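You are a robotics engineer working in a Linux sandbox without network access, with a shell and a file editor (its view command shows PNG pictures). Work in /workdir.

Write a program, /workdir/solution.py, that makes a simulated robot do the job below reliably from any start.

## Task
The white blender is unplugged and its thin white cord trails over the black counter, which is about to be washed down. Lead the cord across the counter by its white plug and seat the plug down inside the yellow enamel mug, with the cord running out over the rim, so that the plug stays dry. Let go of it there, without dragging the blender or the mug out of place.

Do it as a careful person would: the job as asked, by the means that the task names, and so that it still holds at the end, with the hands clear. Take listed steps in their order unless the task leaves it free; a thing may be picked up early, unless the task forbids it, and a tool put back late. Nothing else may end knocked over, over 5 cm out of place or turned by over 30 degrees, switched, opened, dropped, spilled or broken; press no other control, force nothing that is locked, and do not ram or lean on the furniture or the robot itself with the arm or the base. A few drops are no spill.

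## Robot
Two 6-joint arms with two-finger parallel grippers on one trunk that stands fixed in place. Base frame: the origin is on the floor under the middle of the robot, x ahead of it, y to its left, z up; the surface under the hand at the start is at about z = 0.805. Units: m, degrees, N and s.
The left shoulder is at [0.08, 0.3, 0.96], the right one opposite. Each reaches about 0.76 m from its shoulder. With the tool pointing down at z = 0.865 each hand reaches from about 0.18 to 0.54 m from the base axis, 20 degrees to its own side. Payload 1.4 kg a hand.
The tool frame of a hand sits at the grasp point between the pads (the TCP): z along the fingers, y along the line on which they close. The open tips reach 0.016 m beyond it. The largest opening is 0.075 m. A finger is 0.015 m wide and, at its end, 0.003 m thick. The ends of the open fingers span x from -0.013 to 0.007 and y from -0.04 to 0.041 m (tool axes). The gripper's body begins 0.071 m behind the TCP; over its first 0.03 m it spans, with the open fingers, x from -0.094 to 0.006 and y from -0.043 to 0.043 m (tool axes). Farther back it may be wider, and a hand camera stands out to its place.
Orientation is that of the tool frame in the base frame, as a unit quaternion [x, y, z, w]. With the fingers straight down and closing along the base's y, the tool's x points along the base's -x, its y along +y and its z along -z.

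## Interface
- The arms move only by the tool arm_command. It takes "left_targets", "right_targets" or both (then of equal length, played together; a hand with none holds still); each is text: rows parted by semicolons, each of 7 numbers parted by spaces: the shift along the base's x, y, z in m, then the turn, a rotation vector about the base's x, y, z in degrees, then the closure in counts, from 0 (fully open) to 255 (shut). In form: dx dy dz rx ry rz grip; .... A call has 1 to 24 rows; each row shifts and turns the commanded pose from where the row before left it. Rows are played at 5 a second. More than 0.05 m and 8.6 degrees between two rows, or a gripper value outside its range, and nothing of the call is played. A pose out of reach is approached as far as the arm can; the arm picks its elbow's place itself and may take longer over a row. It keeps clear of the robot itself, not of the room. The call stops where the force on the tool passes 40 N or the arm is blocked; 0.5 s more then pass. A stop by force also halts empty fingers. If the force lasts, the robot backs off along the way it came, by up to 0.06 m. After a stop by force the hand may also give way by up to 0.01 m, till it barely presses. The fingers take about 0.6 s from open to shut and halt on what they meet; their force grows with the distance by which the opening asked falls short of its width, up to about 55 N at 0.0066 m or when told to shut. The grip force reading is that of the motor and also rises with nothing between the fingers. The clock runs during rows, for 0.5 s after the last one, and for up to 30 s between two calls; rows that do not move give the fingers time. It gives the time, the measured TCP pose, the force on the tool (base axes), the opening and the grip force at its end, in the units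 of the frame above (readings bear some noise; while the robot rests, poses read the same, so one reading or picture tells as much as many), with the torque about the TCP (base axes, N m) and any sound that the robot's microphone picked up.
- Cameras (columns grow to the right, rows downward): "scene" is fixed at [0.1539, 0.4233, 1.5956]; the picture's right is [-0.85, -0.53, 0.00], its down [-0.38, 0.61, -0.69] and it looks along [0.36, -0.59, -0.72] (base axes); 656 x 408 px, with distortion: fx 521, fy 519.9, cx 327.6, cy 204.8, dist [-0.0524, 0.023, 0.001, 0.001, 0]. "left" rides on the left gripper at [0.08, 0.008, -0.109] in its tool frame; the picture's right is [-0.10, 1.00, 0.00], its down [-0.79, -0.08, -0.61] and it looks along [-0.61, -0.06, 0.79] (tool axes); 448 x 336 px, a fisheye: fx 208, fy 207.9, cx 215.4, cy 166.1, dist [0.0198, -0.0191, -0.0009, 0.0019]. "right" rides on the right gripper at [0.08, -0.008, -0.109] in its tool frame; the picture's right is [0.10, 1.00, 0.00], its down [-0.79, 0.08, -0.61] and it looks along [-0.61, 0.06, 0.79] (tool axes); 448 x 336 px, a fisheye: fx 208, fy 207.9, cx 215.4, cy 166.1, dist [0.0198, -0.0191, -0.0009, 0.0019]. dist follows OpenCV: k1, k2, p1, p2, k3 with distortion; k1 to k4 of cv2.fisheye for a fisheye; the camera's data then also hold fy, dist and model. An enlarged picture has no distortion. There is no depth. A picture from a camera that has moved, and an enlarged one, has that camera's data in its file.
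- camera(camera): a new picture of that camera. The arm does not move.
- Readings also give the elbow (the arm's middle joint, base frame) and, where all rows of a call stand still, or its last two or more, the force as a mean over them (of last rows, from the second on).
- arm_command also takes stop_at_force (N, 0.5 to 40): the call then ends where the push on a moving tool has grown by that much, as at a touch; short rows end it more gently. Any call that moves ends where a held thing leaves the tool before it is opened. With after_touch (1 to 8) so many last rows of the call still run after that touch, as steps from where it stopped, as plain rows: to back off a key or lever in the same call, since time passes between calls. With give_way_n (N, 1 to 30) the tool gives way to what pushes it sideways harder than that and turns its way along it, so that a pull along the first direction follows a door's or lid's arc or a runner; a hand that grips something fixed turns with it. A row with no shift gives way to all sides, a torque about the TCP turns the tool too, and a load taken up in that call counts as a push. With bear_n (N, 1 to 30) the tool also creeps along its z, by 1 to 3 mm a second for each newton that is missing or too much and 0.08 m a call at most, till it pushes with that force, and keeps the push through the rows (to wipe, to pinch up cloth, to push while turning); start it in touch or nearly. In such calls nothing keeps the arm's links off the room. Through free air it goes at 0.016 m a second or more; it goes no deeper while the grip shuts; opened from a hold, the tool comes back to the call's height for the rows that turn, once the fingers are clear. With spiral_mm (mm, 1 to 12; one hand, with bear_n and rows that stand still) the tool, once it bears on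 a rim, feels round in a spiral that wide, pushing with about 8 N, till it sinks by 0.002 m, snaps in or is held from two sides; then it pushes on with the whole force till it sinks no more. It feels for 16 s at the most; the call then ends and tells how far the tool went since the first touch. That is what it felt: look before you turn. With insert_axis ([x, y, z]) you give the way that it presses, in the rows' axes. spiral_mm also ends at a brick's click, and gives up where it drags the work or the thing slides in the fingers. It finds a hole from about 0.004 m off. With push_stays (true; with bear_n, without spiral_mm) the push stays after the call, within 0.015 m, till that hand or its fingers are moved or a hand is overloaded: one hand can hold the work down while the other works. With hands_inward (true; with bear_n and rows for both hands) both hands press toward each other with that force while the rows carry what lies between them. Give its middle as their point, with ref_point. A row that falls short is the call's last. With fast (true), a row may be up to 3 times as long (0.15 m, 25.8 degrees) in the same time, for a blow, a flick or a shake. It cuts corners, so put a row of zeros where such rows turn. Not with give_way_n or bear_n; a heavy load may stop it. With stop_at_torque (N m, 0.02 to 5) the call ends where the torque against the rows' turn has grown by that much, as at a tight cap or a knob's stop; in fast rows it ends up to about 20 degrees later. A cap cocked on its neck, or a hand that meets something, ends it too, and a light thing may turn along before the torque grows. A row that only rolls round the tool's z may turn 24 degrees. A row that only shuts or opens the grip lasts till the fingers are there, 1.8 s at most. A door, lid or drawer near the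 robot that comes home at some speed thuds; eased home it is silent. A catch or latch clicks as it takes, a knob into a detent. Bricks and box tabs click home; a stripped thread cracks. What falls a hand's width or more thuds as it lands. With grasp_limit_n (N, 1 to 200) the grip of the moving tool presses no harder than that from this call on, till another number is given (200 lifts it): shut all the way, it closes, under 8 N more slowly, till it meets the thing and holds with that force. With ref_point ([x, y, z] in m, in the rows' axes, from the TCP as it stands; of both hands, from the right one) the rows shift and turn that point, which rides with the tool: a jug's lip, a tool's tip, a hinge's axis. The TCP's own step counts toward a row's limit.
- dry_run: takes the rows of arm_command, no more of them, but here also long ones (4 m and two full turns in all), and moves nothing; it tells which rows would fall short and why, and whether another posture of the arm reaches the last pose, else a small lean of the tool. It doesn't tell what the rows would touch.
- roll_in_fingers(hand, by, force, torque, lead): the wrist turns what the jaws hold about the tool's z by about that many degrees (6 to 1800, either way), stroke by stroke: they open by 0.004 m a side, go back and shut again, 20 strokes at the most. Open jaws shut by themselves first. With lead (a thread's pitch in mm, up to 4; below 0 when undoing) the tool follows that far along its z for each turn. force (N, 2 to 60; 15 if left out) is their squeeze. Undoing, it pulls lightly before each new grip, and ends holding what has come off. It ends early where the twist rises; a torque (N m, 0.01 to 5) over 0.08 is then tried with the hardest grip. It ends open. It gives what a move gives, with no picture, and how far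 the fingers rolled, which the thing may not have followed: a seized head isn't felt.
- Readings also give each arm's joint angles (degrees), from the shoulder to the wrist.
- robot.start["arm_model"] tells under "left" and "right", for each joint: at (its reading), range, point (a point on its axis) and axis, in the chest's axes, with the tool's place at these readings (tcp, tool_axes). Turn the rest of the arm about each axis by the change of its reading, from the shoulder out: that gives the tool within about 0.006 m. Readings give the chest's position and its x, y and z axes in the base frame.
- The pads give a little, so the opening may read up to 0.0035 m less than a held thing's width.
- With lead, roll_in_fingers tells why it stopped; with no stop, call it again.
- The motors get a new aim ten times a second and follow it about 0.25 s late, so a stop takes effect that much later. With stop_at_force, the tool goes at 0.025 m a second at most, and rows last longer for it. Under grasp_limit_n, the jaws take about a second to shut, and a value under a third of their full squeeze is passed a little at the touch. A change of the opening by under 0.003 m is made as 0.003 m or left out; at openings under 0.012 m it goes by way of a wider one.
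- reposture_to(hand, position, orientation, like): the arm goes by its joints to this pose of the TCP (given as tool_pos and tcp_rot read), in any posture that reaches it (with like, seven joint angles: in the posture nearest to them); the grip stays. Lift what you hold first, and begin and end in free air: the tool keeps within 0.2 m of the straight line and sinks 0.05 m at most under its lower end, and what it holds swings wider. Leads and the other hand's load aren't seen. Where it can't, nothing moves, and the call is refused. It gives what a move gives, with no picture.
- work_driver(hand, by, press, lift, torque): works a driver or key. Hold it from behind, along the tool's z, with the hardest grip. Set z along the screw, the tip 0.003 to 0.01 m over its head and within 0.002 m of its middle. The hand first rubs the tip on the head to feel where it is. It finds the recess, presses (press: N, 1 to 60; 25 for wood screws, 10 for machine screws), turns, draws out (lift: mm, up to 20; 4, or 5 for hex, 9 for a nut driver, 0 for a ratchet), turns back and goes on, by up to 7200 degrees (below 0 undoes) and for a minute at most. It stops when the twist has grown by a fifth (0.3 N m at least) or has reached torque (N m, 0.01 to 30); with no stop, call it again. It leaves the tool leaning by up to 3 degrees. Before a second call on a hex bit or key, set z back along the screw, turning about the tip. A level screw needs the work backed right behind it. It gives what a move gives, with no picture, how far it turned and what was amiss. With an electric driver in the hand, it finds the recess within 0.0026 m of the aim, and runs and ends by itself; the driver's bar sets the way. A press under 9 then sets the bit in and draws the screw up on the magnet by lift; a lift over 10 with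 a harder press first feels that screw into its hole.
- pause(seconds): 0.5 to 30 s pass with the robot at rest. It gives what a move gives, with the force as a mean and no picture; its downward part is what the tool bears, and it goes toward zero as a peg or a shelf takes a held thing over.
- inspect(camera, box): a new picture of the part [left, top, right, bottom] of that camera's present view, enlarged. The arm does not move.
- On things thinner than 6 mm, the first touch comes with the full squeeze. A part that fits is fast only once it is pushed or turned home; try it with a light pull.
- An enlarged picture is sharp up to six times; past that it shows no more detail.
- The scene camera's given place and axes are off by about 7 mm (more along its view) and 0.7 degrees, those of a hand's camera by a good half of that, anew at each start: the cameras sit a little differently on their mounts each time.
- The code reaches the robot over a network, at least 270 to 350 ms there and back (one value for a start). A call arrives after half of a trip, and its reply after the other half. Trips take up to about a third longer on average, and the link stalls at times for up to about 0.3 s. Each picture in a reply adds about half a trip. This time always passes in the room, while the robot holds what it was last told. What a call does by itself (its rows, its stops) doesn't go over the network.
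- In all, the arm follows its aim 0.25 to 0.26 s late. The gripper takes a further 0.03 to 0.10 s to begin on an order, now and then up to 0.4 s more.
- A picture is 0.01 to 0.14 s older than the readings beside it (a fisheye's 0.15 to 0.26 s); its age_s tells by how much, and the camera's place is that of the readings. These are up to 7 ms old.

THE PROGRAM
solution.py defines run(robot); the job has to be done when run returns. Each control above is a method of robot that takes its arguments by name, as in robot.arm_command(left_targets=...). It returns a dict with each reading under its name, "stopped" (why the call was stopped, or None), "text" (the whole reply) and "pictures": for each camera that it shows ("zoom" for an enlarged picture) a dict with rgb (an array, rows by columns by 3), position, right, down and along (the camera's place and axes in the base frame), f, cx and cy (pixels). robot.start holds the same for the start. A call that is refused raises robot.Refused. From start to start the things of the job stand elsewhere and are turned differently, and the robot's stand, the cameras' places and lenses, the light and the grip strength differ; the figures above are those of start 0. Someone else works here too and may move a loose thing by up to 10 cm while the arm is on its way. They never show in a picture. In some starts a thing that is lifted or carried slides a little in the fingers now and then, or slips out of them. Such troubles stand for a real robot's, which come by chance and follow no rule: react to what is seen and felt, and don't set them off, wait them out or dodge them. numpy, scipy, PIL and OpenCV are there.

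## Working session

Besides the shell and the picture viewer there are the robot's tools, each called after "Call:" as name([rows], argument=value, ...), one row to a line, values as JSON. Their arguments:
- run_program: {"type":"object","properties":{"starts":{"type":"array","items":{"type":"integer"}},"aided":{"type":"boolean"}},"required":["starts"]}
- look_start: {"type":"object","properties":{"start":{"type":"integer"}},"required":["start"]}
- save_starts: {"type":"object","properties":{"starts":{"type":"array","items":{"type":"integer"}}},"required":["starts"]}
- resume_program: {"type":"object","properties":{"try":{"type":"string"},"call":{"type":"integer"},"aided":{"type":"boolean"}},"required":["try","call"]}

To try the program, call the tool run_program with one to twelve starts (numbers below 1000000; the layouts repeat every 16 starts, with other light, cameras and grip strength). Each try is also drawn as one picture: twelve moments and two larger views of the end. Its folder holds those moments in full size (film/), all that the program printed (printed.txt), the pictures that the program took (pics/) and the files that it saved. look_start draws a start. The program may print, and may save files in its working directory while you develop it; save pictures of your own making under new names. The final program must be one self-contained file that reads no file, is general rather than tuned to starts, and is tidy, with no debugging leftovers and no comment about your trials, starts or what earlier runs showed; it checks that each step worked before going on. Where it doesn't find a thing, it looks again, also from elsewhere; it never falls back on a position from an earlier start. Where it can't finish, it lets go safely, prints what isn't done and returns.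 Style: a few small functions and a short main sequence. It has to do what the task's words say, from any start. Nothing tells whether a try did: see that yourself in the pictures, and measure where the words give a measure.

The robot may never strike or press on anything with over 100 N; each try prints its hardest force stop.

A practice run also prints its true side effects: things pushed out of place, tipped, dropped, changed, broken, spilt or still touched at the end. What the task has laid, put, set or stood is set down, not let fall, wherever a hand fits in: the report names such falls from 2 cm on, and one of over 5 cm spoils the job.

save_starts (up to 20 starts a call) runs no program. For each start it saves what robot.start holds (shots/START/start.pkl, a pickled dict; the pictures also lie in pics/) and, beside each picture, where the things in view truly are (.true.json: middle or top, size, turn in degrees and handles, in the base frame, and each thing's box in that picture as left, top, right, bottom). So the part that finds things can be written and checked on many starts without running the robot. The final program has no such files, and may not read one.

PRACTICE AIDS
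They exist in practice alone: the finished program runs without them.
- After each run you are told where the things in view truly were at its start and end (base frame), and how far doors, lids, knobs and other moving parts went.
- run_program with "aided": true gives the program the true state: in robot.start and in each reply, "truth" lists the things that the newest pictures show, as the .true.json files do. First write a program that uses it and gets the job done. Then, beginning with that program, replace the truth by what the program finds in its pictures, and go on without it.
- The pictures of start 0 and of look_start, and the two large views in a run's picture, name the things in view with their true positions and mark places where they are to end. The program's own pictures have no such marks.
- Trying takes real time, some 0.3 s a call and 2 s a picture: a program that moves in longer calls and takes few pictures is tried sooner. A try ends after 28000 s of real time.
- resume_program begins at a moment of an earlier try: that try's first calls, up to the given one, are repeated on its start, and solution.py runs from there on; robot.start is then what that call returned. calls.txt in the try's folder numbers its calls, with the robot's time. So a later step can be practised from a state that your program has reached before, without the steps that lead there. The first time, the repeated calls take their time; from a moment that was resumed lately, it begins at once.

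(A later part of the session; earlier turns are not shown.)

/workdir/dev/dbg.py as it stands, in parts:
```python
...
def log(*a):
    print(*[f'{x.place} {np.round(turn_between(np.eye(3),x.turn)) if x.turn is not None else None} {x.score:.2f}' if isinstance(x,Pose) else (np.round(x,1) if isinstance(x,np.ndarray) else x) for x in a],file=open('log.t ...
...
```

Call:
run_program(starts=[100,101,102,103,104,105,106,107,108,109], aided=true)

```text
start 100: the program ran to its end; ended at 96 s after 61 calls; force stops 0; side effects: none; picture: runs/022_start100/film.png
truly, at the start (base frame, m): blender plug middle [0.55, -0.103, 0.822], turned 95.0 degrees; enamel mug middle [0.464, 0.153, 0.845], turned -41.0 degrees; corner cupboard door bolt middle [0.372, 0.26, 0.657], slid to 0.0 (shut 0.0, open 0.03); slice of bread middle [0.449, -0.52, 0.825]; slice of bread middle [0.449, -0.52, 0.812]; corner cupboard latch middle [0.37, 0.183, 0.604], turned to -0.0 degrees (shut 0.0, open 90.0); coffee maker switch middle [0.7, 0.264, 0.821], turned to -12.0 degrees (shut -12.0, open 12.0); aluminium beaker middle [0.52, -0.635, 0.86], turned -90.0 degrees; sandwich press switch middle [0.629, -0.58, 0.833], turned to -7.0 degrees (shut -7.0, open 7.0); coffee carafe middle [0.762, 0.261, 0.904], turned -144.0 degrees; sandwich press plate middle [0.743, -0.47, 0.898], turned to -0.0 degrees (shut 0.0, open 100.0); blender dial middle [0.703, 0.051, 0.872], turned to 0.0 degrees (shut 0.0, open 100.0); sandwich press middle [0.766, -0.47, 0.839], turned -90.0 degrees; blender cord middle [0.79, -0.158, 0.815]; aluminium beaker middle [0.51, -0.72, 0.86], turned -90.0 degrees; coffee maker middle [0.81, 0.279, 0.955], turned -82.0 degrees
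truly, at the end (base frame, m): blender plug middle [0.446, 0.181, 0.848], turned -151.0 degrees; enamel mug middle [0.464, 0.157, 0.845], turned -46.0 degrees; slice of bread middle [0.449, -0.52, 0.825]; slice of bread middle [0.449, -0.52, 0.812]; aluminium beaker middle [0.52, -0.635, 0.86], turned -90.0 degrees; sandwich press switch middle [0.629, -0.58, 0.833], turned to -7.0 degrees (shut -7.0, open 7.0); aluminium beaker middle [0.51, -0.72, 0.86], turned -90.0 degrees; sandwich press plate middle [0.743, -0.47, 0.898], turned to -0.0 degrees (shut 0.0, open 100.0); lid middle [0.795, 0.497, 1.155], turned -84.0 degrees
truly, parts that move: corner cupboard door bolt slides from 0 (shut) to 30 (open) mm: 0 at the start, 0 to 0 on the way, 0 at the end; corner cupboard latch turns from 0 (shut) to 90 (open) degrees: -0 at the start, -0 to -0 on the way, -0 at the end; coffee maker switch turns from -12 (shut) to 12 (open) degrees: -12 at the start, -12 to -12 on the way, -12 at the end; sandwich press switch turns from -7 (shut) to 7 (open) degrees: -7 at the start, -7 to -7 on the way, -7 at the end; sandwich press plate turns from 0 (shut) to 100 (open) degrees: -0 at the start, -0 to -0 on the way, -0 at the end; blender dial turns from 0 (shut) to 100 (open) degrees: 0 at the start, 0 to 0 on the way, 0 at the end; blender rotor turns from 0 (shut) to 360 (open) degrees: 0 at the start, 0 to 0 on the way, 0 at the end; coffee maker lid turns from 0 (shut) to 93 (open) degrees: -0 at the start, -0 to -0 on the way, -0 at the end
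The plug is in the mug.

start 101: the program ran to its end; ended at 91 s after 61 calls; force stops 0; side effects: none; picture: runs/022_start101/film.png
truly, at the start (base frame, m): blender plug middle [0.6, -0.103, 0.822], turned 95.0 degrees; enamel mug middle [0.507, 0.136, 0.845], turned 72.0 degrees; corner cupboard door bolt middle [0.422, 0.26, 0.657], slid to 0.0 (shut 0.0, open 0.03); slice of bread middle [0.499, -0.52, 0.825]; slice of bread middle [0.499, -0.52, 0.812]; corner cupboard latch middle [0.42, 0.183, 0.604], turned to -0.0 degrees (shut 0.0, open 90.0); coffee maker switch middle [0.75, 0.264, 0.821], turned to -12.0 degrees (shut -12.0, open 12.0); aluminium beaker middle [0.57, -0.635, 0.86], turned -90.0 degrees; sandwich press switch middle [0.679, -0.58, 0.833], turned to -7.0 degrees (shut -7.0, open 7.0); coffee carafe middle [0.812, 0.261, 0.904], turned -144.0 degrees; sandwich press plate middle [0.793, -0.47, 0.898], turned to -0.0 degrees (shut 0.0, open 100.0); blender dial middle [0.753, 0.051, 0.872], turned to 0.0 degrees (shut 0.0, open 100.0); aluminium beaker middle [0.56, -0.72, 0.86], turned -90.0 degrees; sandwich press middle [0.816, -0.47, 0.839], turned -90.0 degrees
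truly, at the end (base frame, m): blender plug middle [0.497, 0.134, 0.85], turned -147.0 degrees; enamel mug middle [0.51, 0.137, 0.845], turned 66.0 degrees; slice of bread middle [0.499, -0.52, 0.825]; slice of bread middle [0.499, -0.52, 0.812]; aluminium beaker middle [0.57, -0.635, 0.86], turned -90.0 degrees; aluminium beaker middle [0.56, -0.72, 0.86], turned -90.0 degrees; sandwich press switch middle [0.679, -0.58, 0.833], turned to -7.0 degrees (shut -7.0, open 7.0)
truly, parts that move: corner cupboard door bolt slides from 0 (shut) to 30 (open) mm: 0 at the start, 0 to 0 on the way, 0 at the end; corner cupboard latch turns from 0 (shut) to 90 (open) degrees: -0 at the start, -0 to -0 on the way, -0 at the end; coffee maker switch turns from -12 (shut) to 12 (open) degrees: -12 at the start, -12 to -12 on the way, -12 at the end; sandwich press switch turns from -7 (shut) to 7 (open) degrees: -7 at the start, -7 to -7 on the way, -7 at the end; sandwich press plate turns from 0 (shut) to 100 (open) degrees: -0 at the start, -0 to -0 on the way, -0 at the end; blender dial turns from 0 (shut) to 100 (open) degrees: 0 at the start, 0 to 0 on the way, 0 at the end; blender rotor turns from 0 (shut) to 360 (open) degrees: 0 at the start, 0 to 0 on the way, 0 at the end; coffee maker lid turns from 0 (shut) to 93 (open) degrees: -0 at the start, -0 to -0 on the way, -0 at the end
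The plug is in the mug.

start 102: the program ran to its end; ended at 97 s after 62 calls; force stops 0; side effects: none; picture: runs/022_start102/film.png
truly, at the start (base frame, m): blender plug middle [0.65, -0.053, 0.822], turned 95.0 degrees; enamel mug middle [0.569, 0.177, 0.845], turned 3.0 degrees; slice of bread middle [0.549, -0.47, 0.825]; corner cupboard door bolt middle [0.472, 0.31, 0.657], slid to 0.0 (shut 0.0, open 0.03); slice of bread middle [0.549, -0.47, 0.812]; corner cupboard latch middle [0.47, 0.233, 0.604], turned to -0.0 degrees (shut 0.0, open 90.0); aluminium beaker middle [0.62, -0.585, 0.86], turned -90.0 degrees; coffee maker switch middle [0.8, 0.314, 0.821], turned to -12.0 degrees (shut -12.0, open 12.0); sandwich press switch middle [0.729, -0.53, 0.833], turned to -7.0 degrees (shut -7.0, open 7.0); aluminium beaker middle [0.61, -0.67, 0.86], turned -90.0 degrees
truly, at the end (base frame, m): blender plug middle [0.551, 0.193, 0.85], turned -150.0 degrees; enamel mug middle [0.572, 0.179, 0.845], turned -6.0 degrees; slice of bread middle [0.549, -0.47, 0.825]; slice of bread middle [0.549, -0.47, 0.812]; aluminium beaker middle [0.62, -0.585, 0.86], turned -90.0 degrees; aluminium beaker middle [0.61, -0.67, 0.86], turned -90.0 degrees
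truly, parts that move: corner cupboard door bolt slides from 0 (shut) to 30 (open) mm: 0 at the start, 0 to 0 on the way, 0 at the end; corner cupboard latch turns from 0 (shut) to 90 (open) degrees: -0 at the start, -0 to -0 on the way, -0 at the end; coffee maker switch turns from -12 (shut) to 12 (open) degrees: -12 at the start, -12 to -12 on the way, -12 at the end; sandwich press switch turns from -7 (shut) to 7 (open) degrees: -7 at the start, -7 to -7 on the way, -7 at the end; blender dial turns from 0 (shut) to 100 (open) degrees: 0 at the start, 0 to 0 on the way, 0 at the end; blender rotor turns from 0 (shut) to 360 (open) degrees: 0 at the start, 0 to 0 on the way, 0 at the end; sandwich press plate turns from 0 (shut) to 100 (open) degrees: -0 at the start, -0 to -0 on the way, -0 at the end; coffee maker lid turns from 0 (shut) to 93 (open) degrees: -0 at the start, -0 to -0 on the way, -0 at the end
The plug is in the mug.

start 103: the program ran to its end; ended at 98 s after 61 calls; force stops 0; side effects: none; picture: runs/022_start103/film.png
truly, at the start (base frame, m): blender plug middle [0.6, -0.053, 0.822], turned 95.0 degrees; enamel mug middle [0.469, 0.164, 0.845], turned 153.0 degrees; slice of bread middle [0.499, -0.47, 0.825]; slice of bread middle [0.499, -0.47, 0.812]; corner cupboard door bolt middle [0.422, 0.31, 0.657], slid to 0.0 (shut 0.0, open 0.03); corner cupboard latch middle [0.42, 0.233, 0.604], turned to -0.0 degrees (shut 0.0, open 90.0); aluminium beaker middle [0.57, -0.585, 0.86], turned -90.0 degrees; coffee maker switch middle [0.75, 0.314, 0.821], turned to -12.0 degrees (shut -12.0, open 12.0); sandwich press switch middle [0.679, -0.53, 0.833], turned to -7.0 degrees (shut -7.0, open 7.0); aluminium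 beaker middle [0.56, -0.67, 0.86], turned -90.0 degrees; blender dial middle [0.753, 0.101, 0.872], turned to 0.0 degrees (shut 0.0, open 100.0); sandwich press plate middle [0.793, -0.42, 0.898], turned to -0.0 degrees (shut 0.0, open 100.0); coffee carafe middle [0.812, 0.311, 0.904], turned -144.0 degrees; sandwich press middle [0.816, -0.42, 0.839], turned -90.0 degrees
truly, at the end (base frame, m): blender plug middle [0.478, 0.172, 0.847], turned -144.0 degrees; enamel mug middle [0.473, 0.171, 0.845], turned 146.0 degrees; slice of bread middle [0.499, -0.47, 0.825]; slice of bread middle [0.499, -0.47, 0.812]; aluminium beaker middle [0.57, -0.585, 0.86], turned -90.0 degrees; aluminium beaker middle [0.56, -0.67, 0.86], turned -90.0 degrees; sandwich press switch middle [0.679, -0.53, 0.833], turned to -7.0 degrees (shut -7.0, open 7.0)
truly, parts that move: corner cupboard door bolt slides from 0 (shut) to 30 (open) mm: 0 at the start, 0 to 0 on the way, 0 at the end; corner cupboard latch turns from 0 (shut) to 90 (open) degrees: -0 at the start, -0 to -0 on the way, -0 at the end; coffee maker switch turns from -12 (shut) to 12 (open) degrees: -12 at the start, -12 to -12 on the way, -12 at the end; sandwich press switch turns from -7 (shut) to 7 (open) degrees: -7 at the start, -7 to -7 on the way, -7 at the end; blender dial turns from 0 (shut) to 100 (open) degrees: 0 at the start, 0 to 0 on the way, 0 at the end; sandwich press plate turns from 0 (shut) to 100 (open) degrees: -0 at the start, -0 to -0 on the way, -0 at the end; blender rotor turns from 0 (shut) to 360 (open) degrees: 0 at the start, 0 to 0 on the way, 0 at the end; coffee maker lid turns from 0 (shut) to 93 (open) degrees: -0 at the start, -0 to -0 on the way, -0 at the end
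The plug is in the mug.

start 104: the program ran to its end; ended at 97 s after 62 calls; force stops 0; side effects: none; picture: runs/022_start104/film.png
truly, at the start (base frame, m): blender plug middle [0.55, -0.102, 0.822], turned -78.0 degrees; enamel mug middle [0.613, -0.001, 0.845], turned -134.0 degrees; corner cupboard door bolt middle [0.372, 0.26, 0.657], slid to 0.0 (shut 0.0, open 0.03); slice of bread middle [0.449, -0.52, 0.825]; slice of bread middle [0.449, -0.52, 0.812]; corner cupboard latch middle [0.37, 0.183, 0.604], turned to -0.0 degrees (shut 0.0, open 90.0); coffee maker switch middle [0.7, 0.264, 0.821], turned to -12.0 degrees (shut -12.0, open 12.0); aluminium beaker middle [0.52, -0.635, 0.86], turned -90.0 degrees; sandwich press switch middle [0.629, -0.58, 0.833], turned to -7.0 degrees (shut -7.0, open 7.0); coffee carafe middle [0.762, 0.261, 0.904], turned -144.0 degrees; sandwich press plate middle [0.743, -0.47, 0.898], turned to -0.0 degrees (shut 0.0, open 100.0); blender dial middle [0.703, 0.051, 0.872], turned to 0.0 degrees (shut 0.0, open 100.0); sandwich press middle [0.766, -0.47, 0.839], turned -90.0 degrees; blender cord middle [0.71, -0.004, 0.831]; aluminium beaker middle [0.51, -0.72, 0.86], turned -90.0 degrees; coffee maker middle [0.81, 0.279, 0.955], turned -82.0 degrees
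truly, at the end (base frame, m): blender plug middle [0.624, 0.004, 0.833], turned 155.0 degrees; enamel mug middle [0.612, -0.003, 0.845], turned -135.0 degrees; slice of bread middle [0.449, -0.52, 0.825]; slice of bread middle [0.449, -0.52, 0.812]; aluminium beaker middle [0.52, -0.635, 0.86], turned -90.0 degrees; aluminium beaker middle [0.51, -0.72, 0.86], turned -90.0 degrees; sandwich press switch middle [0.629, -0.58, 0.833], turned to -7.0 degrees (shut -7.0, open 7.0); sandwich press plate middle [0.743, -0.47, 0.898], turned to -0.0 degrees (shut 0.0, open 100.0); lid middle [0.795, 0.497, 1.155], turned -84.0 degrees
truly, parts that move: corner cupboard door bolt slides from 0 (shut) to 30 (open) mm: 0 at the start, 0 to 0 on the way, 0 at the end; corner cupboard latch turns from 0 (shut) to 90 (open) degrees: -0 at the start, -0 to -0 on the way, -0 at the end; coffee maker switch turns from -12 (shut) to 12 (open) degrees: -12 at the start, -12 to -12 on the way, -12 at the end; sandwich press switch turns from -7 (shut) to 7 (open) degrees: -7 at the start, -7 to -7 on the way, -7 at the end; sandwich press plate turns from 0 (shut) to 100 (open) degrees: -0 at the start, -0 to -0 on the way, -0 at the end; blender dial turns from 0 (shut) to 100 (open) degrees: 0 at the start, 0 to 0 on the way, 0 at the end; blender rotor turns from 0 (shut) to 360 (open) degrees: 0 at the start, 0 to 0 on the way, 0 at the end; coffee maker lid turns from 0 (shut) to 93 (open) degrees: -0 at the start, -0 to -0 on the way, -0 at the end
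The plug is in the mug.

start 105: the program ran to its end; ended at 97 s after 61 calls; force stops 0; side effects: none; picture: runs/022_start105/film.png
truly, at the start (base frame, m): blender plug middle [0.55, -0.053, 0.822], turned 95.0 degrees; enamel mug middle [0.533, 0.211, 0.845], turned -43.0 degrees; slice of bread middle [0.449, -0.47, 0.825]; slice of bread middle [0.449, -0.47, 0.812]; corner cupboard door bolt middle [0.372, 0.31, 0.657], slid to 0.0 (shut 0.0, open 0.03); corner cupboard latch middle [0.37, 0.233, 0.604], turned to -0.0 degrees (shut 0.0, open 90.0); coffee maker switch middle [0.7, 0.314, 0.821], turned to -12.0 degrees (shut -12.0, open 12.0); aluminium beaker middle [0.52, -0.585, 0.86], turned -90.0 degrees; sandwich press switch middle [0.629, -0.53, 0.833], turned to -7.0 degrees (shut -7.0, open 7.0); blender dial middle [0.703, 0.101, 0.872], turned to 0.0 degrees (shut 0.0, open 100.0); sandwich press plate middle [0.743, -0.42, 0.898], turned to -0.0 degrees (shut 0.0, open 100.0); coffee carafe middle [0.762, 0.311, 0.904], turned -144.0 degrees; sandwich press middle [0.766, -0.42, 0.839], turned -90.0 degrees; aluminium beaker middle [0.51, -0.67, 0.86], turned -90.0 degrees; coffee maker middle [0.81, 0.329, 0.955], turned -82.0 degrees; blender cord middle [0.79, -0.108, 0.815]
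truly, at the end (base frame, m): blender plug middle [0.52, 0.237, 0.848], turned -162.0 degrees; enamel mug middle [0.533, 0.213, 0.845], turned -47.0 degrees; slice of bread middle [0.449, -0.47, 0.825]; slice of bread middle [0.449, -0.47, 0.812]; aluminium beaker middle [0.52, -0.585, 0.86], turned -90.0 degrees; aluminium beaker middle [0.51, -0.67, 0.86], turned -90.0 degrees; sandwich press switch middle [0.629, -0.53, 0.833], turned to -7.0 degrees (shut -7.0, open 7.0); sandwich press plate middle [0.743, -0.42, 0.898], turned to -0.0 degrees (shut 0.0, open 100.0); corner cupboard door bolt middle [0.372, 0.31, 0.657], slid to 0.0 (shut 0.0, open 0.03); coffee maker switch middle [0.7, 0.314, 0.821], turned to -12.0 degrees (shut -12.0, open 12.0)
truly, parts that move: corner cupboard door bolt slides from 0 (shut) to 30 (open) mm: 0 at the start, 0 to 0 on the way, 0 at the end; corner cupboard latch turns from 0 (shut) to 90 (open) degrees: -0 at the start, -0 to -0 on the way, -0 at the end; coffee maker switch turns from -12 (shut) to 12 (open) degrees: -12 at the start, -12 to -12 on the way, -12 at the end; sandwich press switch turns from -7 (shut) to 7 (open) degrees: -7 at the start, -7 to -7 on the way, -7 at the end; blender dial turns from 0 (shut) to 100 (open) degrees: 0 at the start, 0 to 0 on the way, 0 at the end; sandwich press plate turns from 0 (shut) to 100 (open) degrees: -0 at the start, -0 to -0 on the way, -0 at the end; blender rotor turns from 0 (shut) to 360 (open) degrees: 0 at the start, 0 to 0 on the way, 0 at the end; coffee maker lid turns from 0 (shut) to 93 (open) degrees: -0 at the start, -0 to -0 on the way, -0 at the end
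The plug is in the mug.

start 106: the program ran to its end; ended at 98 s after 62 calls; force stops 0; side effects: none; picture: runs/022_start106/film.png
truly, at the start (base frame, m): blender plug middle [0.6, -0.103, 0.822], turned 81.0 degrees; enamel mug middle [0.621, 0.059, 0.845], turned 42.0 degrees; corner cupboard door bolt middle [0.422, 0.26, 0.657], slid to 0.0 (shut 0.0, open 0.03); slice of bread middle [0.499, -0.52, 0.825]; slice of bread middle [0.499, -0.52, 0.812]; corner cupboard latch middle [0.42, 0.183, 0.604], turned to -0.0 degrees (shut 0.0, open 90.0); coffee maker switch middle [0.75, 0.264, 0.821], turned to -12.0 degrees (shut -12.0, open 12.0); aluminium beaker middle [0.57, -0.635, 0.86], turned -90.0 degrees; sandwich press switch middle [0.679, -0.58, 0.833], turned to -7.0 degrees (shut -7.0, open 7.0); coffee carafe middle [0.812, 0.261, 0.904], turned -144.0 degrees; sandwich press plate middle [0.793, -0.47, 0.898], turned to -0.0 degrees (shut 0.0, open 100.0); blender dial middle [0.753, 0.051, 0.872], turned to 0.0 degrees (shut 0.0, open 100.0)
truly, at the end (base frame, m): blender plug middle [0.601, 0.061, 0.839], turned -164.0 degrees; enamel mug middle [0.621, 0.06, 0.845], turned 40.0 degrees; slice of bread middle [0.499, -0.52, 0.825]; slice of bread middle [0.499, -0.52, 0.812]; aluminium beaker middle [0.57, -0.635, 0.86], turned -90.0 degrees; aluminium beaker middle [0.56, -0.72, 0.86], turned -90.0 degrees
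truly, parts that move: corner cupboard door bolt slides from 0 (shut) to 30 (open) mm: 0 at the start, 0 to 0 on the way, 0 at the end; corner cupboard latch turns from 0 (shut) to 90 (open) degrees: -0 at the start, -0 to -0 on the way, -0 at the end; coffee maker switch turns from -12 (shut) to 12 (open) degrees: -12 at the start, -12 to -12 on the way, -12 at the end; sandwich press switch turns from -7 (shut) to 7 (open) degrees: -7 at the start, -7 to -7 on the way, -7 at the end; sandwich press plate turns from 0 (shut) to 100 (open) degrees: -0 at the start, -0 to -0 on the way, -0 at the end; blender dial turns from 0 (shut) to 100 (open) degrees: 0 at the start, 0 to 0 on the way, 0 at the end; blender rotor turns from 0 (shut) to 360 (open) degrees: 0 at the start, 0 to 0 on the way, 0 at the end; coffee maker lid turns from 0 (shut) to 93 (open) degrees: -0 at the start, -0 to -0 on the way, -0 at the end
The plug is in the mug.

start 107: the program ran to its end; ended at 97 s after 62 calls; force stops 0; side effects: none; picture: runs/022_start107/film.png
truly, at the start (base frame, m): blender plug middle [0.6, -0.153, 0.822], turned 95.0 degrees; enamel mug middle [0.582, 0.065, 0.845], turned -102.0 degrees; corner cupboard door bolt middle [0.422, 0.21, 0.657], slid to 0.0 (shut 0.0, open 0.03); slice of bread middle [0.499, -0.57, 0.825]; slice of bread middle [0.499, -0.57, 0.812]; corner cupboard latch middle [0.42, 0.133, 0.604], turned to -0.0 degrees (shut 0.0, open 90.0); coffee maker switch middle [0.75, 0.214, 0.821], turned to -12.0 degrees (shut -12.0, open 12.0); aluminium beaker middle [0.57, -0.685, 0.86], turned -90.0 degrees; coffee carafe middle [0.812, 0.211, 0.904], turned -144.0 degrees; sandwich press switch middle [0.679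, -0.63, 0.833], turned to -7.0 degrees (shut -7.0, open 7.0)
truly, at the end (base frame, m): blender plug middle [0.588, 0.095, 0.852], turned -165.0 degrees; enamel mug middle [0.581, 0.067, 0.845], turned -108.0 degrees; slice of bread middle [0.499, -0.57, 0.825]; slice of bread middle [0.499, -0.57, 0.812]; aluminium beaker middle [0.57, -0.685, 0.86], turned -90.0 degrees
truly, parts that move: corner cupboard door bolt slides from 0 (shut) to 30 (open) mm: 0 at the start, 0 to 0 on the way, 0 at the end; corner cupboard latch turns from 0 (shut) to 90 (open) degrees: -0 at the start, -0 to -0 on the way, -0 at the end; coffee maker switch turns from -12 (shut) to 12 (open) degrees: -12 at the start, -12 to -12 on the way, -12 at the end; sandwich press switch turns from -7 (shut) to 7 (open) degrees: -7 at the start, -7 to -7 on the way, -7 at the end; blender dial turns from 0 (shut) to 100 (open) degrees: 0 at the start, 0 to 0 on the way, 0 at the end; blender rotor turns from 0 (shut) to 360 (open) degrees: 0 at the start, 0 to 0 on the way, 0 at the end; sandwich press plate turns from 0 (shut) to 100 (open) degrees: -0 at the start, -0 to -0 on the way, -0 at the end; coffee maker lid turns from 0 (shut) to 93 (open) degrees: -0 at the start, -0 to -0 on the way, -0 at the end
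The plug is in the mug.

start 108: the program ran to its end; ended at 97 s after 62 calls; force stops 0; side effects: none; picture: runs/022_start108/film.png
truly, at the start (base frame, m): blender plug middle [0.55, -0.053, 0.822], turned 95.0 degrees; enamel mug middle [0.461, 0.229, 0.845], turned -158.0 degrees; slice of bread middle [0.449, -0.47, 0.825]; slice of bread middle [0.449, -0.47, 0.812]; corner cupboard door bolt middle [0.372, 0.31, 0.657], slid to 0.0 (shut 0.0, open 0.03); corner cupboard latch middle [0.37, 0.233, 0.604], turned to -0.0 degrees (shut 0.0, open 90.0); coffee maker switch middle [0.7, 0.314, 0.821], turned to -12.0 degrees (shut -12.0, open 12.0); aluminium beaker middle [0.52, -0.585, 0.86], turned -90.0 degrees; sandwich press switch middle [0.629, -0.53, 0.833], turned to -7.0 degrees (shut -7.0, open 7.0); blender dial middle [0.703, 0.101, 0.872], turned to 0.0 degrees (shut 0.0, open 100.0); sandwich press plate middle [0.743, -0.42, 0.898], turned to -0.0 degrees (shut 0.0, open 100.0); coffee carafe middle [0.762, 0.311, 0.904], turned -144.0 degrees; sandwich press middle [0.766, -0.42, 0.839], turned -90.0 degrees; aluminium beaker middle [0.51, -0.67, 0.86], turned -90.0 degrees; coffee maker middle [0.81, 0.329, 0.955], turned -82.0 degrees; blender cord middle [0.79, -0.108, 0.815]
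truly, at the end (base frame, m): blender plug middle [0.473, 0.252, 0.848], turned -154.0 degrees; enamel mug middle [0.459, 0.234, 0.845], turned -163.0 degrees; slice of bread middle [0.449, -0.47, 0.825]; slice of bread middle [0.449, -0.47, 0.812]; aluminium beaker middle [0.52, -0.585, 0.86], turned -90.0 degrees; aluminium beaker middle [0.51, -0.67, 0.86], turned -90.0 degrees; sandwich press switch middle [0.629, -0.53, 0.833], turned to -7.0 degrees (shut -7.0, open 7.0); sandwich press plate middle [0.743, -0.42, 0.898], turned to -0.0 degrees (shut 0.0, open 100.0)
truly, parts that move: corner cupboard door bolt slides from 0 (shut) to 30 (open) mm: 0 at the start, 0 to 0 on the way, 0 at the end; corner cupboard latch turns from 0 (shut) to 90 (open) degrees: -0 at the start, -0 to -0 on the way, -0 at the end; coffee maker switch turns from -12 (shut) to 12 (open) degrees: -12 at the start, -12 to -12 on the way, -12 at the end; sandwich press switch turns from -7 (shut) to 7 (open) degrees: -7 at the start, -7 to -7 on the way, -7 at the end; blender dial turns from 0 (shut) to 100 (open) degrees: 0 at the start, 0 to 0 on the way, 0 at the end; sandwich press plate turns from 0 (shut) to 100 (open) degrees: -0 at the start, -0 to -0 on the way, -0 at the end; blender rotor turns from 0 (shut) to 360 (open) degrees: 0 at the start, 0 to 0 on the way, 0 at the end; coffee maker lid turns from 0 (shut) to 93 (open) degrees: -0 at the start, -0 to -0 on the way, -0 at the end
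The plug is in the mug.

start 109: the program ran to its end; ended at 88 s after 59 calls; force stops 0; side effects: none; picture: runs/022_start109/film.png
truly, at the start (base frame, m): blender plug middle [0.65, -0.153, 0.822], turned 81.0 degrees; enamel mug middle [0.682, -0.041, 0.845], turned -26.0 degrees; corner cupboard door bolt middle [0.472, 0.21, 0.657], slid to 0.0 (shut 0.0, open 0.03); slice of bread middle [0.549, -0.57, 0.825]; slice of bread middle [0.549, -0.57, 0.812]; corner cupboard latch middle [0.47, 0.133, 0.604], turned to -0.0 degrees (shut 0.0, open 90.0); coffee maker switch middle [0.8, 0.214, 0.821], turned to -12.0 degrees (shut -12.0, open 12.0); aluminium beaker middle [0.62, -0.685, 0.86], turned -90.0 degrees
truly, at the end (base frame, m): blender plug middle [0.657, -0.021, 0.84], turned -162.0 degrees; enamel mug middle [0.68, -0.041, 0.845], turned -28.0 degrees; slice of bread middle [0.549, -0.57, 0.825]; slice of bread middle [0.549, -0.57, 0.812]; aluminium beaker middle [0.62, -0.685, 0.86], turned -90.0 degrees
truly, parts that move: corner cupboard door bolt slides from 0 (shut) to 30 (open) mm: 0 at the start, 0 to 0 on the way, 0 at the end; corner cupboard latch turns from 0 (shut) to 90 (open) degrees: -0 at the start, -0 to -0 on the way, -0 at the end; coffee maker switch turns from -12 (shut) to 12 (open) degrees: -12 at the start, -12 to -12 on the way, -12 at the end; blender dial turns from 0 (shut) to 100 (open) degrees: 0 at the start, 0 to 0 on the way, 0 at the end; blender rotor turns from 0 (shut) to 360 (open) degrees: 0 at the start, 0 to 0 on the way, 0 at the end; sandwich press plate turns from 0 (shut) to 100 (open) degrees: -0 at the start, -0 to -0 on the way, -0 at the end; coffee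 maker lid turns from 0 (shut) to 93 (open) degrees: -0 at the start, -0 to -0 on the way, -0 at the end
The plug is in the mug.
```

```bash
cd /workdir && cat > dev/st.py <<'E'
import sys,re,glob
import numpy as np
for d in sorted(glob.glob(f'runs/{sys.argv[1]}_start*'),key=lambda d:int(d.split('start')[1])):
    L=[re.sub(r'\s+',' ',l.strip()) for l in open(d+'/log.txt')]
    num=lambda s:[float(x) for x in re.findall(r'-?\d+\.?\d*(?:e-?\d+)?',s)]
    sc=lambda k:' '.join(l.split()[-1][1:] for l in L if l.startswith(k+' ['))
    sl=[round(np.linalg.norm(num(l.split('slid')[1])[:3])) for l in L if l.startswith('held')]
    T=[num(l) for l in L if l.startswith('tilt')]
    print(d[5:].replace('_start','/'),'P',sc('plug'),'M',sc('mug'),'tilt',T and int(T[-1][0]),len(T),T and T[-1][1:4],'slid',sl,'ag',[round(np.linalg.norm(num(l))) for l in L if l.startswith('again')],'cord',[round(num(l)[0]) for l in L if l.startswith('cord')],[l[8:50] for l in L if l.startswith('TROUBLE')])
E
python3 dev/st.py 022; grep -h "SNAP down\|SNAP end" runs/022*/log.txt | sed 's/\[.*|//' | paste - - | cut -c1-200
```

```text
022/100 P .96 .98 .99 .98 .97 .92 .65 M .91 .94 .70 .92 .92 tilt 24 2 [-0.9, 0.3, 0.7] slid [0, 1, 3] ag [4] cord [536, 374] []
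022/101 P .95 .98 .95 .95 .96 .94 .65 M .92 .95 .69 .94 .94 tilt 32 2 [1.2, 1.1, 2.7] slid [1, 0, 8] ag [3] cord [367, 388] []
022/102 P .98 .99 .91 .86 .83 .70 .72 M .93 .96 .97 .90 .90 tilt 50 2 [2.2, 0.5, -3.5] slid [2, 1, 3] ag [10] cord [581, 17] []
022/103 P .95 .94 .99 .98 .96 .86 .72 M .93 .95 .69 .89 .86 tilt 36 2 [0.3, -1.4, 1.5] slid [3, 1, 2] ag [2] cord [48, 518] []
022/104 P .95 .99 .99 .98 .96 .96 .74 M .87 .95 .88 .90 .91 tilt 24 2 [-1.6, 1.8, 0.3] slid [0, 2, 1] ag [6] cord [5774, 5998] []
022/105 P .94 .98 .95 .93 .97 .92 .73 M .92 .96 .98 .92 .90 tilt 26 2 [0.9, -1.5, 0.6] slid [4, 3, 4] ag [2] cord [363, 391] []
022/106 P .96 .98 .94 .90 .97 .87 .87 M .92 .95 .88 .90 .90 tilt 36 2 [-1.0, -0.7, -2.0] slid [3, 0, 2] ag [6] cord [531, 516] []
022/107 P .51 .96 .98 .97 .96 .96 .88 .72 M .87 .91 .88 .90 .91 tilt 32 2 [-0.1, 0.8, 0.6] slid [1, 3, 6] ag [3] cord [403, 363] []
022/108 P .95 .98 .94 .90 .96 .91 .92 M .92 .90 .80 .87 .87 tilt 28 2 [-2.1, 0.5, -0.2] slid [1, 1, 1] ag [7] cord [390, 405] []
022/109 P .98 .98 .95 .85 .93 .70 .78 M .93 .96 .73 .93 .93 tilt 42 2 [-0.1, -1.1, -2.5] slid [3, 3, 3] ag [2] cord [6417, 6512] []
SNAP down  ([0.445, 0.169, 0.876], [0.851, 0.901]) ([0.464, 0.153, 0.845], -41.0, 0)	SNAP end  ([0.446, 0.181, 0.848], [0.818, 0.877]) ([0.464, 0.157, 0.845], -46.0, 0)
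SNAP down  ([0.495, 0.122, 0.876], [0.851, 0.901]) ([0.507, 0.136, 0.845], 72.0, 0)	SNAP end  ([0.497, 0.134, 0.85], [0.819, 0.88]) ([0.51, 0.137, 0.845], 66.0, 0)
SNAP down  ([0.541, 0.172, 0.881], [0.858, 0.905]) ([0.568, 0.177, 0.845], 3.0, 0)	SNAP end  ([0.551, 0.193, 0.85], [0.82, 0.881]) ([0.572, 0.179, 0.845], -6.0, 0)
SNAP down  ([0.481, 0.165, 0.873], [0.848, 0.897]) ([0.469, 0.164, 0.845], 153.0, 0)	SNAP end  ([0.478, 0.172, 0.847], [0.817, 0.876]) ([0.473, 0.171, 0.845], 146.0, 0)
SNAP down  ([0.619, 0.015, 0.878], [0.853, 0.903]) ([0.613, -0.001, 0.845], -134.0, 0)	SNAP end  ([0.624, 0.004, 0.833], [0.806, 0.859]) ([0.612, -0.003, 0.845], -135.0, 0)
SNAP down  ([0.518, 0.229, 0.876], [0.851, 0.901]) ([0.533, 0.211, 0.845], -43.0, 0)	SNAP end  ([0.52, 0.237, 0.848], [0.818, 0.878]) ([0.533, 0.213, 0.845], -47.0, 0)
SNAP down  ([0.601, 0.054, 0.875], [0.85, 0.9]) ([0.621, 0.059, 0.845], 42.0, 0)	SNAP end  ([0.601, 0.061, 0.839], [0.809, 0.869]) ([0.621, 0.06, 0.845], 40.0, 0)
SNAP down  ([0.576, 0.082, 0.878], [0.853, 0.903]) ([0.582, 0.065, 0.845], -102.0, 0)	SNAP end  ([0.588, 0.095, 0.852], [0.822, 0.882]) ([0.581, 0.067, 0.845], -108.0, 0)
SNAP down  ([0.465, 0.239, 0.877], [0.851, 0.902]) ([0.461, 0.229, 0.845], -158.0, 0)	SNAP end  ([0.473, 0.252, 0.848], [0.818, 0.877]) ([0.459, 0.234, 0.845], -163.0, 0)
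SNAP down  ([0.664, -0.027, 0.875], [0.851, 0.899]) ([0.682, -0.041, 0.845], -26.0, 0)	SNAP end  ([0.657, -0.021, 0.84], [0.81, 0.871]) ([0.68, -0.041, 0.845], -28.0, 0)
```

```bash
cd /workdir && cat dev/mk.sh && cat dev/dbg.py && cat dev/s1.py
```

```text
cat dev/s1.py dev/dbg.py dev/s2.py dev/s3.py $1 > solution.py; python3 -c "import solution"

np.set_printoptions(precision=3,suppress=True,linewidth=200)
def log(*a):
    print(*[f'{x.place} {np.round(turn_between(np.eye(3),x.turn)) if x.turn is not None else None} {x.score:.2f}' if isinstance(x,Pose) else (np.round(x,1) if isinstance(x,np.ndarray) else x) for x in a],file=open('log.txt','a'))
def snap(H,tag,at=None):
    S=H.robot.start['pictures']['scene']; at=H.place if at is None else at
    u,v=project(S,at); hx=0.115*S['f']/np.linalg.norm(at-S['position']); hy=hx*0.7
    u=np.clip(u,hx,656-hx);v=np.clip(v,hy,408-hy)
    r=H.robot.inspect(camera='scene',box=[int(u-hx),int(v-hy),int(u+hx),int(v+hy)])
    T={t['name']:t for t in r.get('truth') or []}; t,m=T.get('blender plug'),T.get('enamel mug')
    log('SNAP',tag,str(H.place),(H.place-H.aim.place)*1000,H.width,'|',t and (t['centre'],t['foot_top_z']),m and (m['centre'],m['yaw'],m['tilt']))
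import pickle
_n=[0]
def keep(kind,pic,place,turn,res):
    _n[0]+=1; pickle.dump((pic,place,turn,tuple(res)),open(f'k{_n[0]:03d}_{kind}.pkl','wb'))
"""Lead the blender's cord by its plug to the yellow mug, and seat the plug inside."""
from collections import namedtuple
from contextlib import suppress

import cv2
import numpy as np
from scipy.ndimage import map_coordinates
from scipy.optimize import least_squares
from scipy.spatial.transform import Rotation

COUNTER = 0.805
CARRY = 0.97                            # height at which the hand and the plug pass over the mug
UP = np.array([0.0, 0.0, 1.0])
CIRCLE = np.array([[np.cos(a), np.sin(a)] for a in np.radians(np.arange(0, 360, 15))])
CORNERS = np.array([[a, b, c] for a in (-1, 1) for b in (-1, 1) for c in (-1, 1)], float)

# The plug's origin is the middle of its block; x points to the cord, y along the pins.
PLUG_HALF = np.array([0.018, 0.012, 0.0166])
PIN_OFFSET = 0.0097
PLUG_PARTS = [(CORNERS * (PLUG_HALF - 0.0057), 0.0057),           # each part: points, and a radius round them
              (np.array([[0, 0, PIN_OFFSET], [0, 0.0292, PIN_OFFSET]]), 0.002),
              (np.array([[0, 0, -PIN_OFFSET], [0, 0.0292, -PIN_OFFSET]]), 0.002),
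              (np.array([[0.018, 0, 0], [0.031, 0, 0]]), 0.0043)]

FINGER_CORNER = np.array([0.007, 0, 0.016])                       # end of the fingers' straight edge, in tool axes

# The mug's origin is the middle of its rim.
MUG_RADIUS, MUG_HEIGHT, MUG_RIM = 0.039, 0.081, 0.0025

Pose = namedtuple("Pose", "place turn score", defaults=[1.0])


class Trouble(Exception):
    """A step did not work."""


class OutOfReach(Trouble):
    """A step did not work with this hand, but may with the other."""


# ---------------------------------------------------------------- geometry

def unit(v):
    return np.asarray(v, float) / np.linalg.norm(v)


def rotation(degrees):
    return Rotation.from_rotvec(np.radians(degrees)).as_matrix()


def turn_between(a, b):
    return np.degrees(Rotation.from_matrix(b @ a.T).as_rotvec())


def heading_of(v):
    return np.degrees(np.arctan2(v[1], v[0]))


def tilt_of(turn):
    return np.degrees(np.arccos(np.clip(-turn[2, 2], -1, 1)))


def toward(heading):
    return rotation([0, 0, heading])[:, 0]


def at_height(place, z):
    return np.r_[place[:2], z]


def leaning(heading, tilt):
    """Tool axes with the fingers down, then swung by tilt toward heading; the camera trails."""
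    return rotation([0, 0, heading]) @ rotation([0, -tilt, 0]) @ np.diag([-1.0, 1, -1])


def finger_points(opening):
    """Points along the outer edges of both wedge-shaped fingers, in tool axes."""
    back = np.linspace(0, 0.06, 41)
    y = opening / 2 + np.interp(back, [0, 0.027, 0.068], [0.003, 0.008, 0.024])
    return np.concatenate([np.c_[x, side * y, 0.016 - back]
                           for x in (np.full(41, 0.007), -0.007 - 0.87 * back) for side in (-1, 1)])


def plug_points(plug):
    ends = [[0, 0.031, PIN_OFFSET], [0, 0.031, -PIN_OFFSET], [0.036, 0, 0]]
    return plug.place + np.r_[CORNERS * (PLUG_HALF - 0.002), ends] @ plug.turn.T


def mug_ring(mug, depth, radius=MUG_RADIUS):
    return mug.place + np.c_[radius * CIRCLE, np.full(len(CIRCLE), -depth)] @ mug.turn.T


# ---------------------------------------------------------------- pictures

def project(pic, places):
    """Pixels of places, in a fisheye's picture or an enlarged one."""
    d = (places - pic["position"]) @ np.array([pic["right"], pic["down"], pic["along"]]).T
    xy = d[..., :2] / d[..., 2:]
    if pic.get("model") == "fisheye":
        r = np.linalg.norm(d[..., :2], axis=-1, keepdims=True) + 1e-12
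        angle = np.arctan2(r, d[..., 2:])
        xy = d[..., :2] / r * angle * np.polyval([*pic["dist"][::-1], 1], angle ** 2)
    return xy * [pic["f"], pic.get("fy", pic["f"])] + [pic["cx"], pic["cy"]]


def rays(pic, pixels):
    """Unit view rays of pixels, in the base frame."""
    xy = (np.reshape(pixels, (-1, 2)) - [pic["cx"], pic["cy"]]) / [pic["f"], pic.get("fy", pic["f"])]
    r = np.linalg.norm(xy, axis=1) + 1e-12
    angle = np.arctan(r)
    if pic.get("model") == "fisheye":
        table = np.linspace(0, 1.4, 400)
        angle = np.interp(r, table * np.polyval([*pic["dist"][::-1], 1], table ** 2), table)
    d = np.c_[xy * (np.sin(angle) / r)[:, None], np.cos(angle)]
    return d @ np.array([pic["right"], pic["down"], pic["along"]])


def pixels_per_metre(pic, place):
    return pic["f"] / np.linalg.norm(place - pic["position"])


def disc(radius):
    size = 2 * max(1, int(round(radius))) + 1
    return cv2.getStructuringElement(cv2.MORPH_ELLIPSE, (size, size))


def smooth(pic):
    return cv2.GaussianBlur(pic["rgb"].astype(np.float32), (0, 0), 0.8)


def brightness(pic):
    return np.sqrt(smooth(pic).mean(2) / 255)


def white_mask(pic):
    rgb, bright = smooth(pic), brightness(pic)
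    grey = rgb.min(2) > 0.62 * rgb.max(2)
    dark, light = np.percentile(bright, 30), np.percentile(bright * grey, 99)
    return np.uint8(grey & (bright > dark + 0.4 * (light - dark)))


def yellow_mask(pic):
    r, g, b = smooth(pic).transpose(2, 0, 1)
    return np.uint8((b < 0.55 * g) & (g > 0.62 * r) & (g < 1.1 * r) & (g - b > 18))


def area_of(pic, places):
    """Mask of the convex area that these places cover."""
    mask = np.zeros(pic["rgb"].shape[:2], np.uint8)
    return cv2.fillConvexPoly(mask, cv2.convexHull(np.int32(np.round(project(pic, places)))), 1)


def spots(pic, mask, height, smallest, largest):
    """Places over the counter where the mask has a blob of such a radius; the most clear-cut first."""
    v, u = np.indices(mask.shape).reshape(2, -1)
    sight = rays(pic, np.c_[u, v])
    distance = (height - pic["position"][2]) / np.minimum(sight[:, 2], -0.05)
    places = pic["position"] + distance[:, None] * sight
    depth = cv2.distanceTransform(mask, cv2.DIST_L2, 5)
    radius = depth.ravel() * distance / pic["f"]
    usable = (0.33 < places[:, 0]) & (places[:, 0] < 0.85) & (abs(places[:, 1]) < 0.48)
    peaks = (depth == cv2.dilate(depth, disc(4))).ravel() & (smallest < radius) & (radius < largest)
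    thick = (radius > 0.4 * smallest).reshape(mask.shape)
    found = []
    for k in sorted(np.flatnonzero(peaks & usable), key=lambda k: -radius[k]):
        ring = np.clip(np.int32([u[k], v[k]] + 2.6 * depth[v[k], u[k]] * CIRCLE), 0, [u[-1], v[-1]])
        crowded = thick[ring[:, 1], ring[:, 0]]
        is_strip = any((crowded & np.roll(crowded, half)).any() for half in (11, 12))
        if not is_strip and all(np.linalg.norm(places[k] - place) > largest for _, place in found):
            found.append((crowded.sum(), places[k]))
    return [place for _, place in sorted(found, key=lambda f: f[0])[:3]]


# ---------------------------------------------------------------- fitting shapes to edges

def plug_outline(pic, plug):
    """Closed lines round the plug's parts, as the camera sees them."""
    along = unit(plug.place - pic["position"])
    across = unit(np.cross(along, pic["right"]))
    ring = CIRCLE @ [across, np.cross(along, across)]
    parts = [((plug.place + points @ plug.turn.T)[:, None] + r * ring).reshape(-1, 3) for points, r in PLUG_PARTS]
    return [part[cv2.convexHull(np.float32(project(pic, part)), returnPoints=False)[:, 0]] for part in parts]


def mug_outline(pic, mug):
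    """The closed line round that side of the mug's yellow wall which faces the camera."""
    x, y, _ = (pic["position"] - mug.place) @ mug.turn
    angles = np.arctan2(y, x) + np.linspace(-1, 1, 21) * np.arccos(min(0.9, MUG_RADIUS / np.hypot(x, y)))
    arc = MUG_RADIUS * np.c_[np.cos(angles), np.sin(angles), np.zeros(21)]
    return [mug.place + np.r_[arc - MUG_RIM * UP, arc[::-1] - MUG_HEIGHT * UP] @ mug.turn.T]


def probes(pic, lines, spacing):
    """Points, so many pixels apart, on the joint outline of closed lines, and its outward normals in the picture."""
    shapes = [np.float32(project(pic, line)) for line in lines]
    points, normals = [], []
    for line, shape in zip(lines, shapes):
        sides = np.roll(shape, -1, 0) - shape
        run = np.r_[0, np.cumsum(np.linalg.norm(sides, axis=1))]
        side, share = np.divmod(np.interp(np.arange(0, run[-1], spacing), run, np.arange(len(run))), 1)
        side = np.int32(side) % len(line)
        along = line[side] + share[:, None] * (np.roll(line, -1, 0) - line)[side]
        bare = [all(other is shape or cv2.pointPolygonTest(other, tuple(p), False) < 0 for other in shapes)
                for p in project(pic, along)]
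        points.append(along[bare])
        normals.append((np.sign(cv2.contourArea(shape, True)) * sides[side, ::-1] * [1, -1])[bare])
    normals = np.concatenate(normals)
    return np.concatenate(points), normals / (np.linalg.norm(normals, axis=1)[:, None] + 1e-9)


class Edges:
    """How sharply a picture's shade falls off, at any pixel and in any direction; 1 is a clear edge."""

    def __init__(self, shade, blur):
        self.slopes = np.gradient(cv2.GaussianBlur(shade, (0, 0), max(1.0, blur)))[::-1]
        self.clear = 0.25 * np.percentile(np.hypot(*self.slopes), 99.5) + 1e-9

    def __call__(self, pixels, normals):
        at = np.moveaxis(pixels, -1, 0)[::-1]
        fall = -sum(normals[..., k] * map_coordinates(self.slopes[k], at, order=1) for k in (0, 1)) / self.clear
        return np.maximum(fall, -0.5 * fall)


def shifted(pic, edges, outline, guess, reach):
    """The guess, moved across the view by up to reach metres to where most of its outline lies on edges."""
    scale = pixels_per_metre(pic, guess.place)
    points, normals = probes(pic, outline(pic, guess), 0.003 * scale)
    steps = np.arange(-reach, reach + 1e-6, 0.0015) * scale
    shifts = np.stack(np.meshgrid(steps, steps), -1).reshape(-1, 1, 2)
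    scores = np.minimum(edges(project(pic, points) + shifts, normals), 1).mean(1)
    ray = rays(pic, project(pic, guess.place) + shifts[scores.argmax()])[0]
    return Pose(pic["position"] + ray * np.linalg.norm(guess.place - pic["position"]), guess.turn, scores.max())


def refined(pic, edges, outline, guess, slack):
    """The pose whose outline runs along the nearest edges; its score is the share of the outline that does.

    slack: how far it may stray from the guess, along x, y, z in mm and about them in degrees."""
    mm = max(2.0, pixels_per_metre(pic, guess.place) / 1000)
    pose, x = guess, np.zeros(6)
    for reach in (4, 3, 2, 1.5, 1, 1):
        points, normals = probes(pic, outline(pic, pose), 1.2 * mm)
        own, steps = (points - pose.place) @ pose.turn, np.linspace(-1, 1, 41) * reach * mm
        pixels = project(pic, points)
        strength = edges(pixels[:, None] + steps[:, None] * normals[:, None], normals[:, None])
        offsets = steps[(strength * np.linspace(1, 0.5, 21)[abs(np.arange(-20, 21))]).argmax(1)]
        weights = np.minimum(strength.max(1), 1) ** 2

        def pose_of(x):
            return Pose(guess.place + x[:3] / 1000, rotation(x[3:]) @ guess.turn)

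        def cost(x):
            place, turn, _ = pose_of(x)
            misses = (((project(pic, place + own @ turn.T) - pixels) * normals).sum(1) - offsets) / (0.3 * reach * mm)
            return np.r_[weights * np.sign(misses) * np.sqrt(np.log1p(misses ** 2)), 1.5 * x / slack]

        x = least_squares(cost, x, ftol=1e-3, max_nfev=12).x
        pose = pose_of(x)
    in_view = ((pixels > 0) & (pixels < pic["rgb"].shape[1::-1])).all(1)
    hits = (strength.max(1) > 0.6) & (abs(offsets) < 0.7 * mm)
    return pose._replace(score=hits.sum() / max(in_view.sum(), 0.5 * len(points)))


def fit(pic, shade, outline, place, turns, reach, farther, slack):
    """The best pose of a shape within reach of a place, tried with these turns and at these multiples of its distance."""
    scale = pixels_per_metre(pic, place)
    coarse, fine = Edges(shade, 0.001 * scale), Edges(shade, 0.0003 * scale)
    guesses = [shifted(pic, coarse, outline, Pose(pic["position"] + k * (place - pic["position"]), turn), reach)
               for turn in turns for k in farther]
    guesses.sort(key=lambda guess: -guess.score)
    return max((refined(pic, fine, outline, guess, np.array(slack)) for guess in guesses[:2 + len(guesses) // 30]),
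               key=lambda pose: pose.score)


def fit_plug(pic, place, turns, reach):
    return fit(pic, brightness(pic), plug_outline, place, turns, reach, (0.87, 1, 1.15), (50, 50, 50, 8, 8, 15))


def fit_mug(pic, place, turn=None):
    """The mug's pose near this place; a given turn is kept to."""
    r, g, b = smooth(pic).transpose(2, 0, 1)
    yellowness = np.sqrt(np.maximum(np.minimum(r, g) - 1.3 * b, 0) + 4)
    if turn is None:
        return fit(pic, yellowness, mug_outline, place, [np.eye(3)], 0.04, 1.05 ** np.arange(-7, 9), (50, 50, 50, 5, 5, 1))
    return fit(pic, yellowness, mug_outline, place, [turn], 0.02, 1.04 ** np.arange(-3, 4), (30, 30, 30, 1.5, 1.5, 1))


def fingertips(pic):
    """Pixels of the dark fingertips before a light wall, from left to right."""
    dark = cv2.threshold(np.uint8(255 * brightness(pic)), 0, 1, cv2.THRESH_BINARY_INV + cv2.THRESH_OTSU)[1]
    count, labels, stats, _ = cv2.connectedComponentsWithStats(cv2.morphologyEx(dark, cv2.MORPH_OPEN, disc(2)))
    tips = []
    for k, (_, top, _, height, area) in enumerate(stats):
        if k and top + height == len(dark) and area > 0.01 * dark.size:
            v, u = np.nonzero(labels[:top + 4] == k)
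            tips.append([u.mean(), v.mean() - 1.5])
    return sorted(tips)
```

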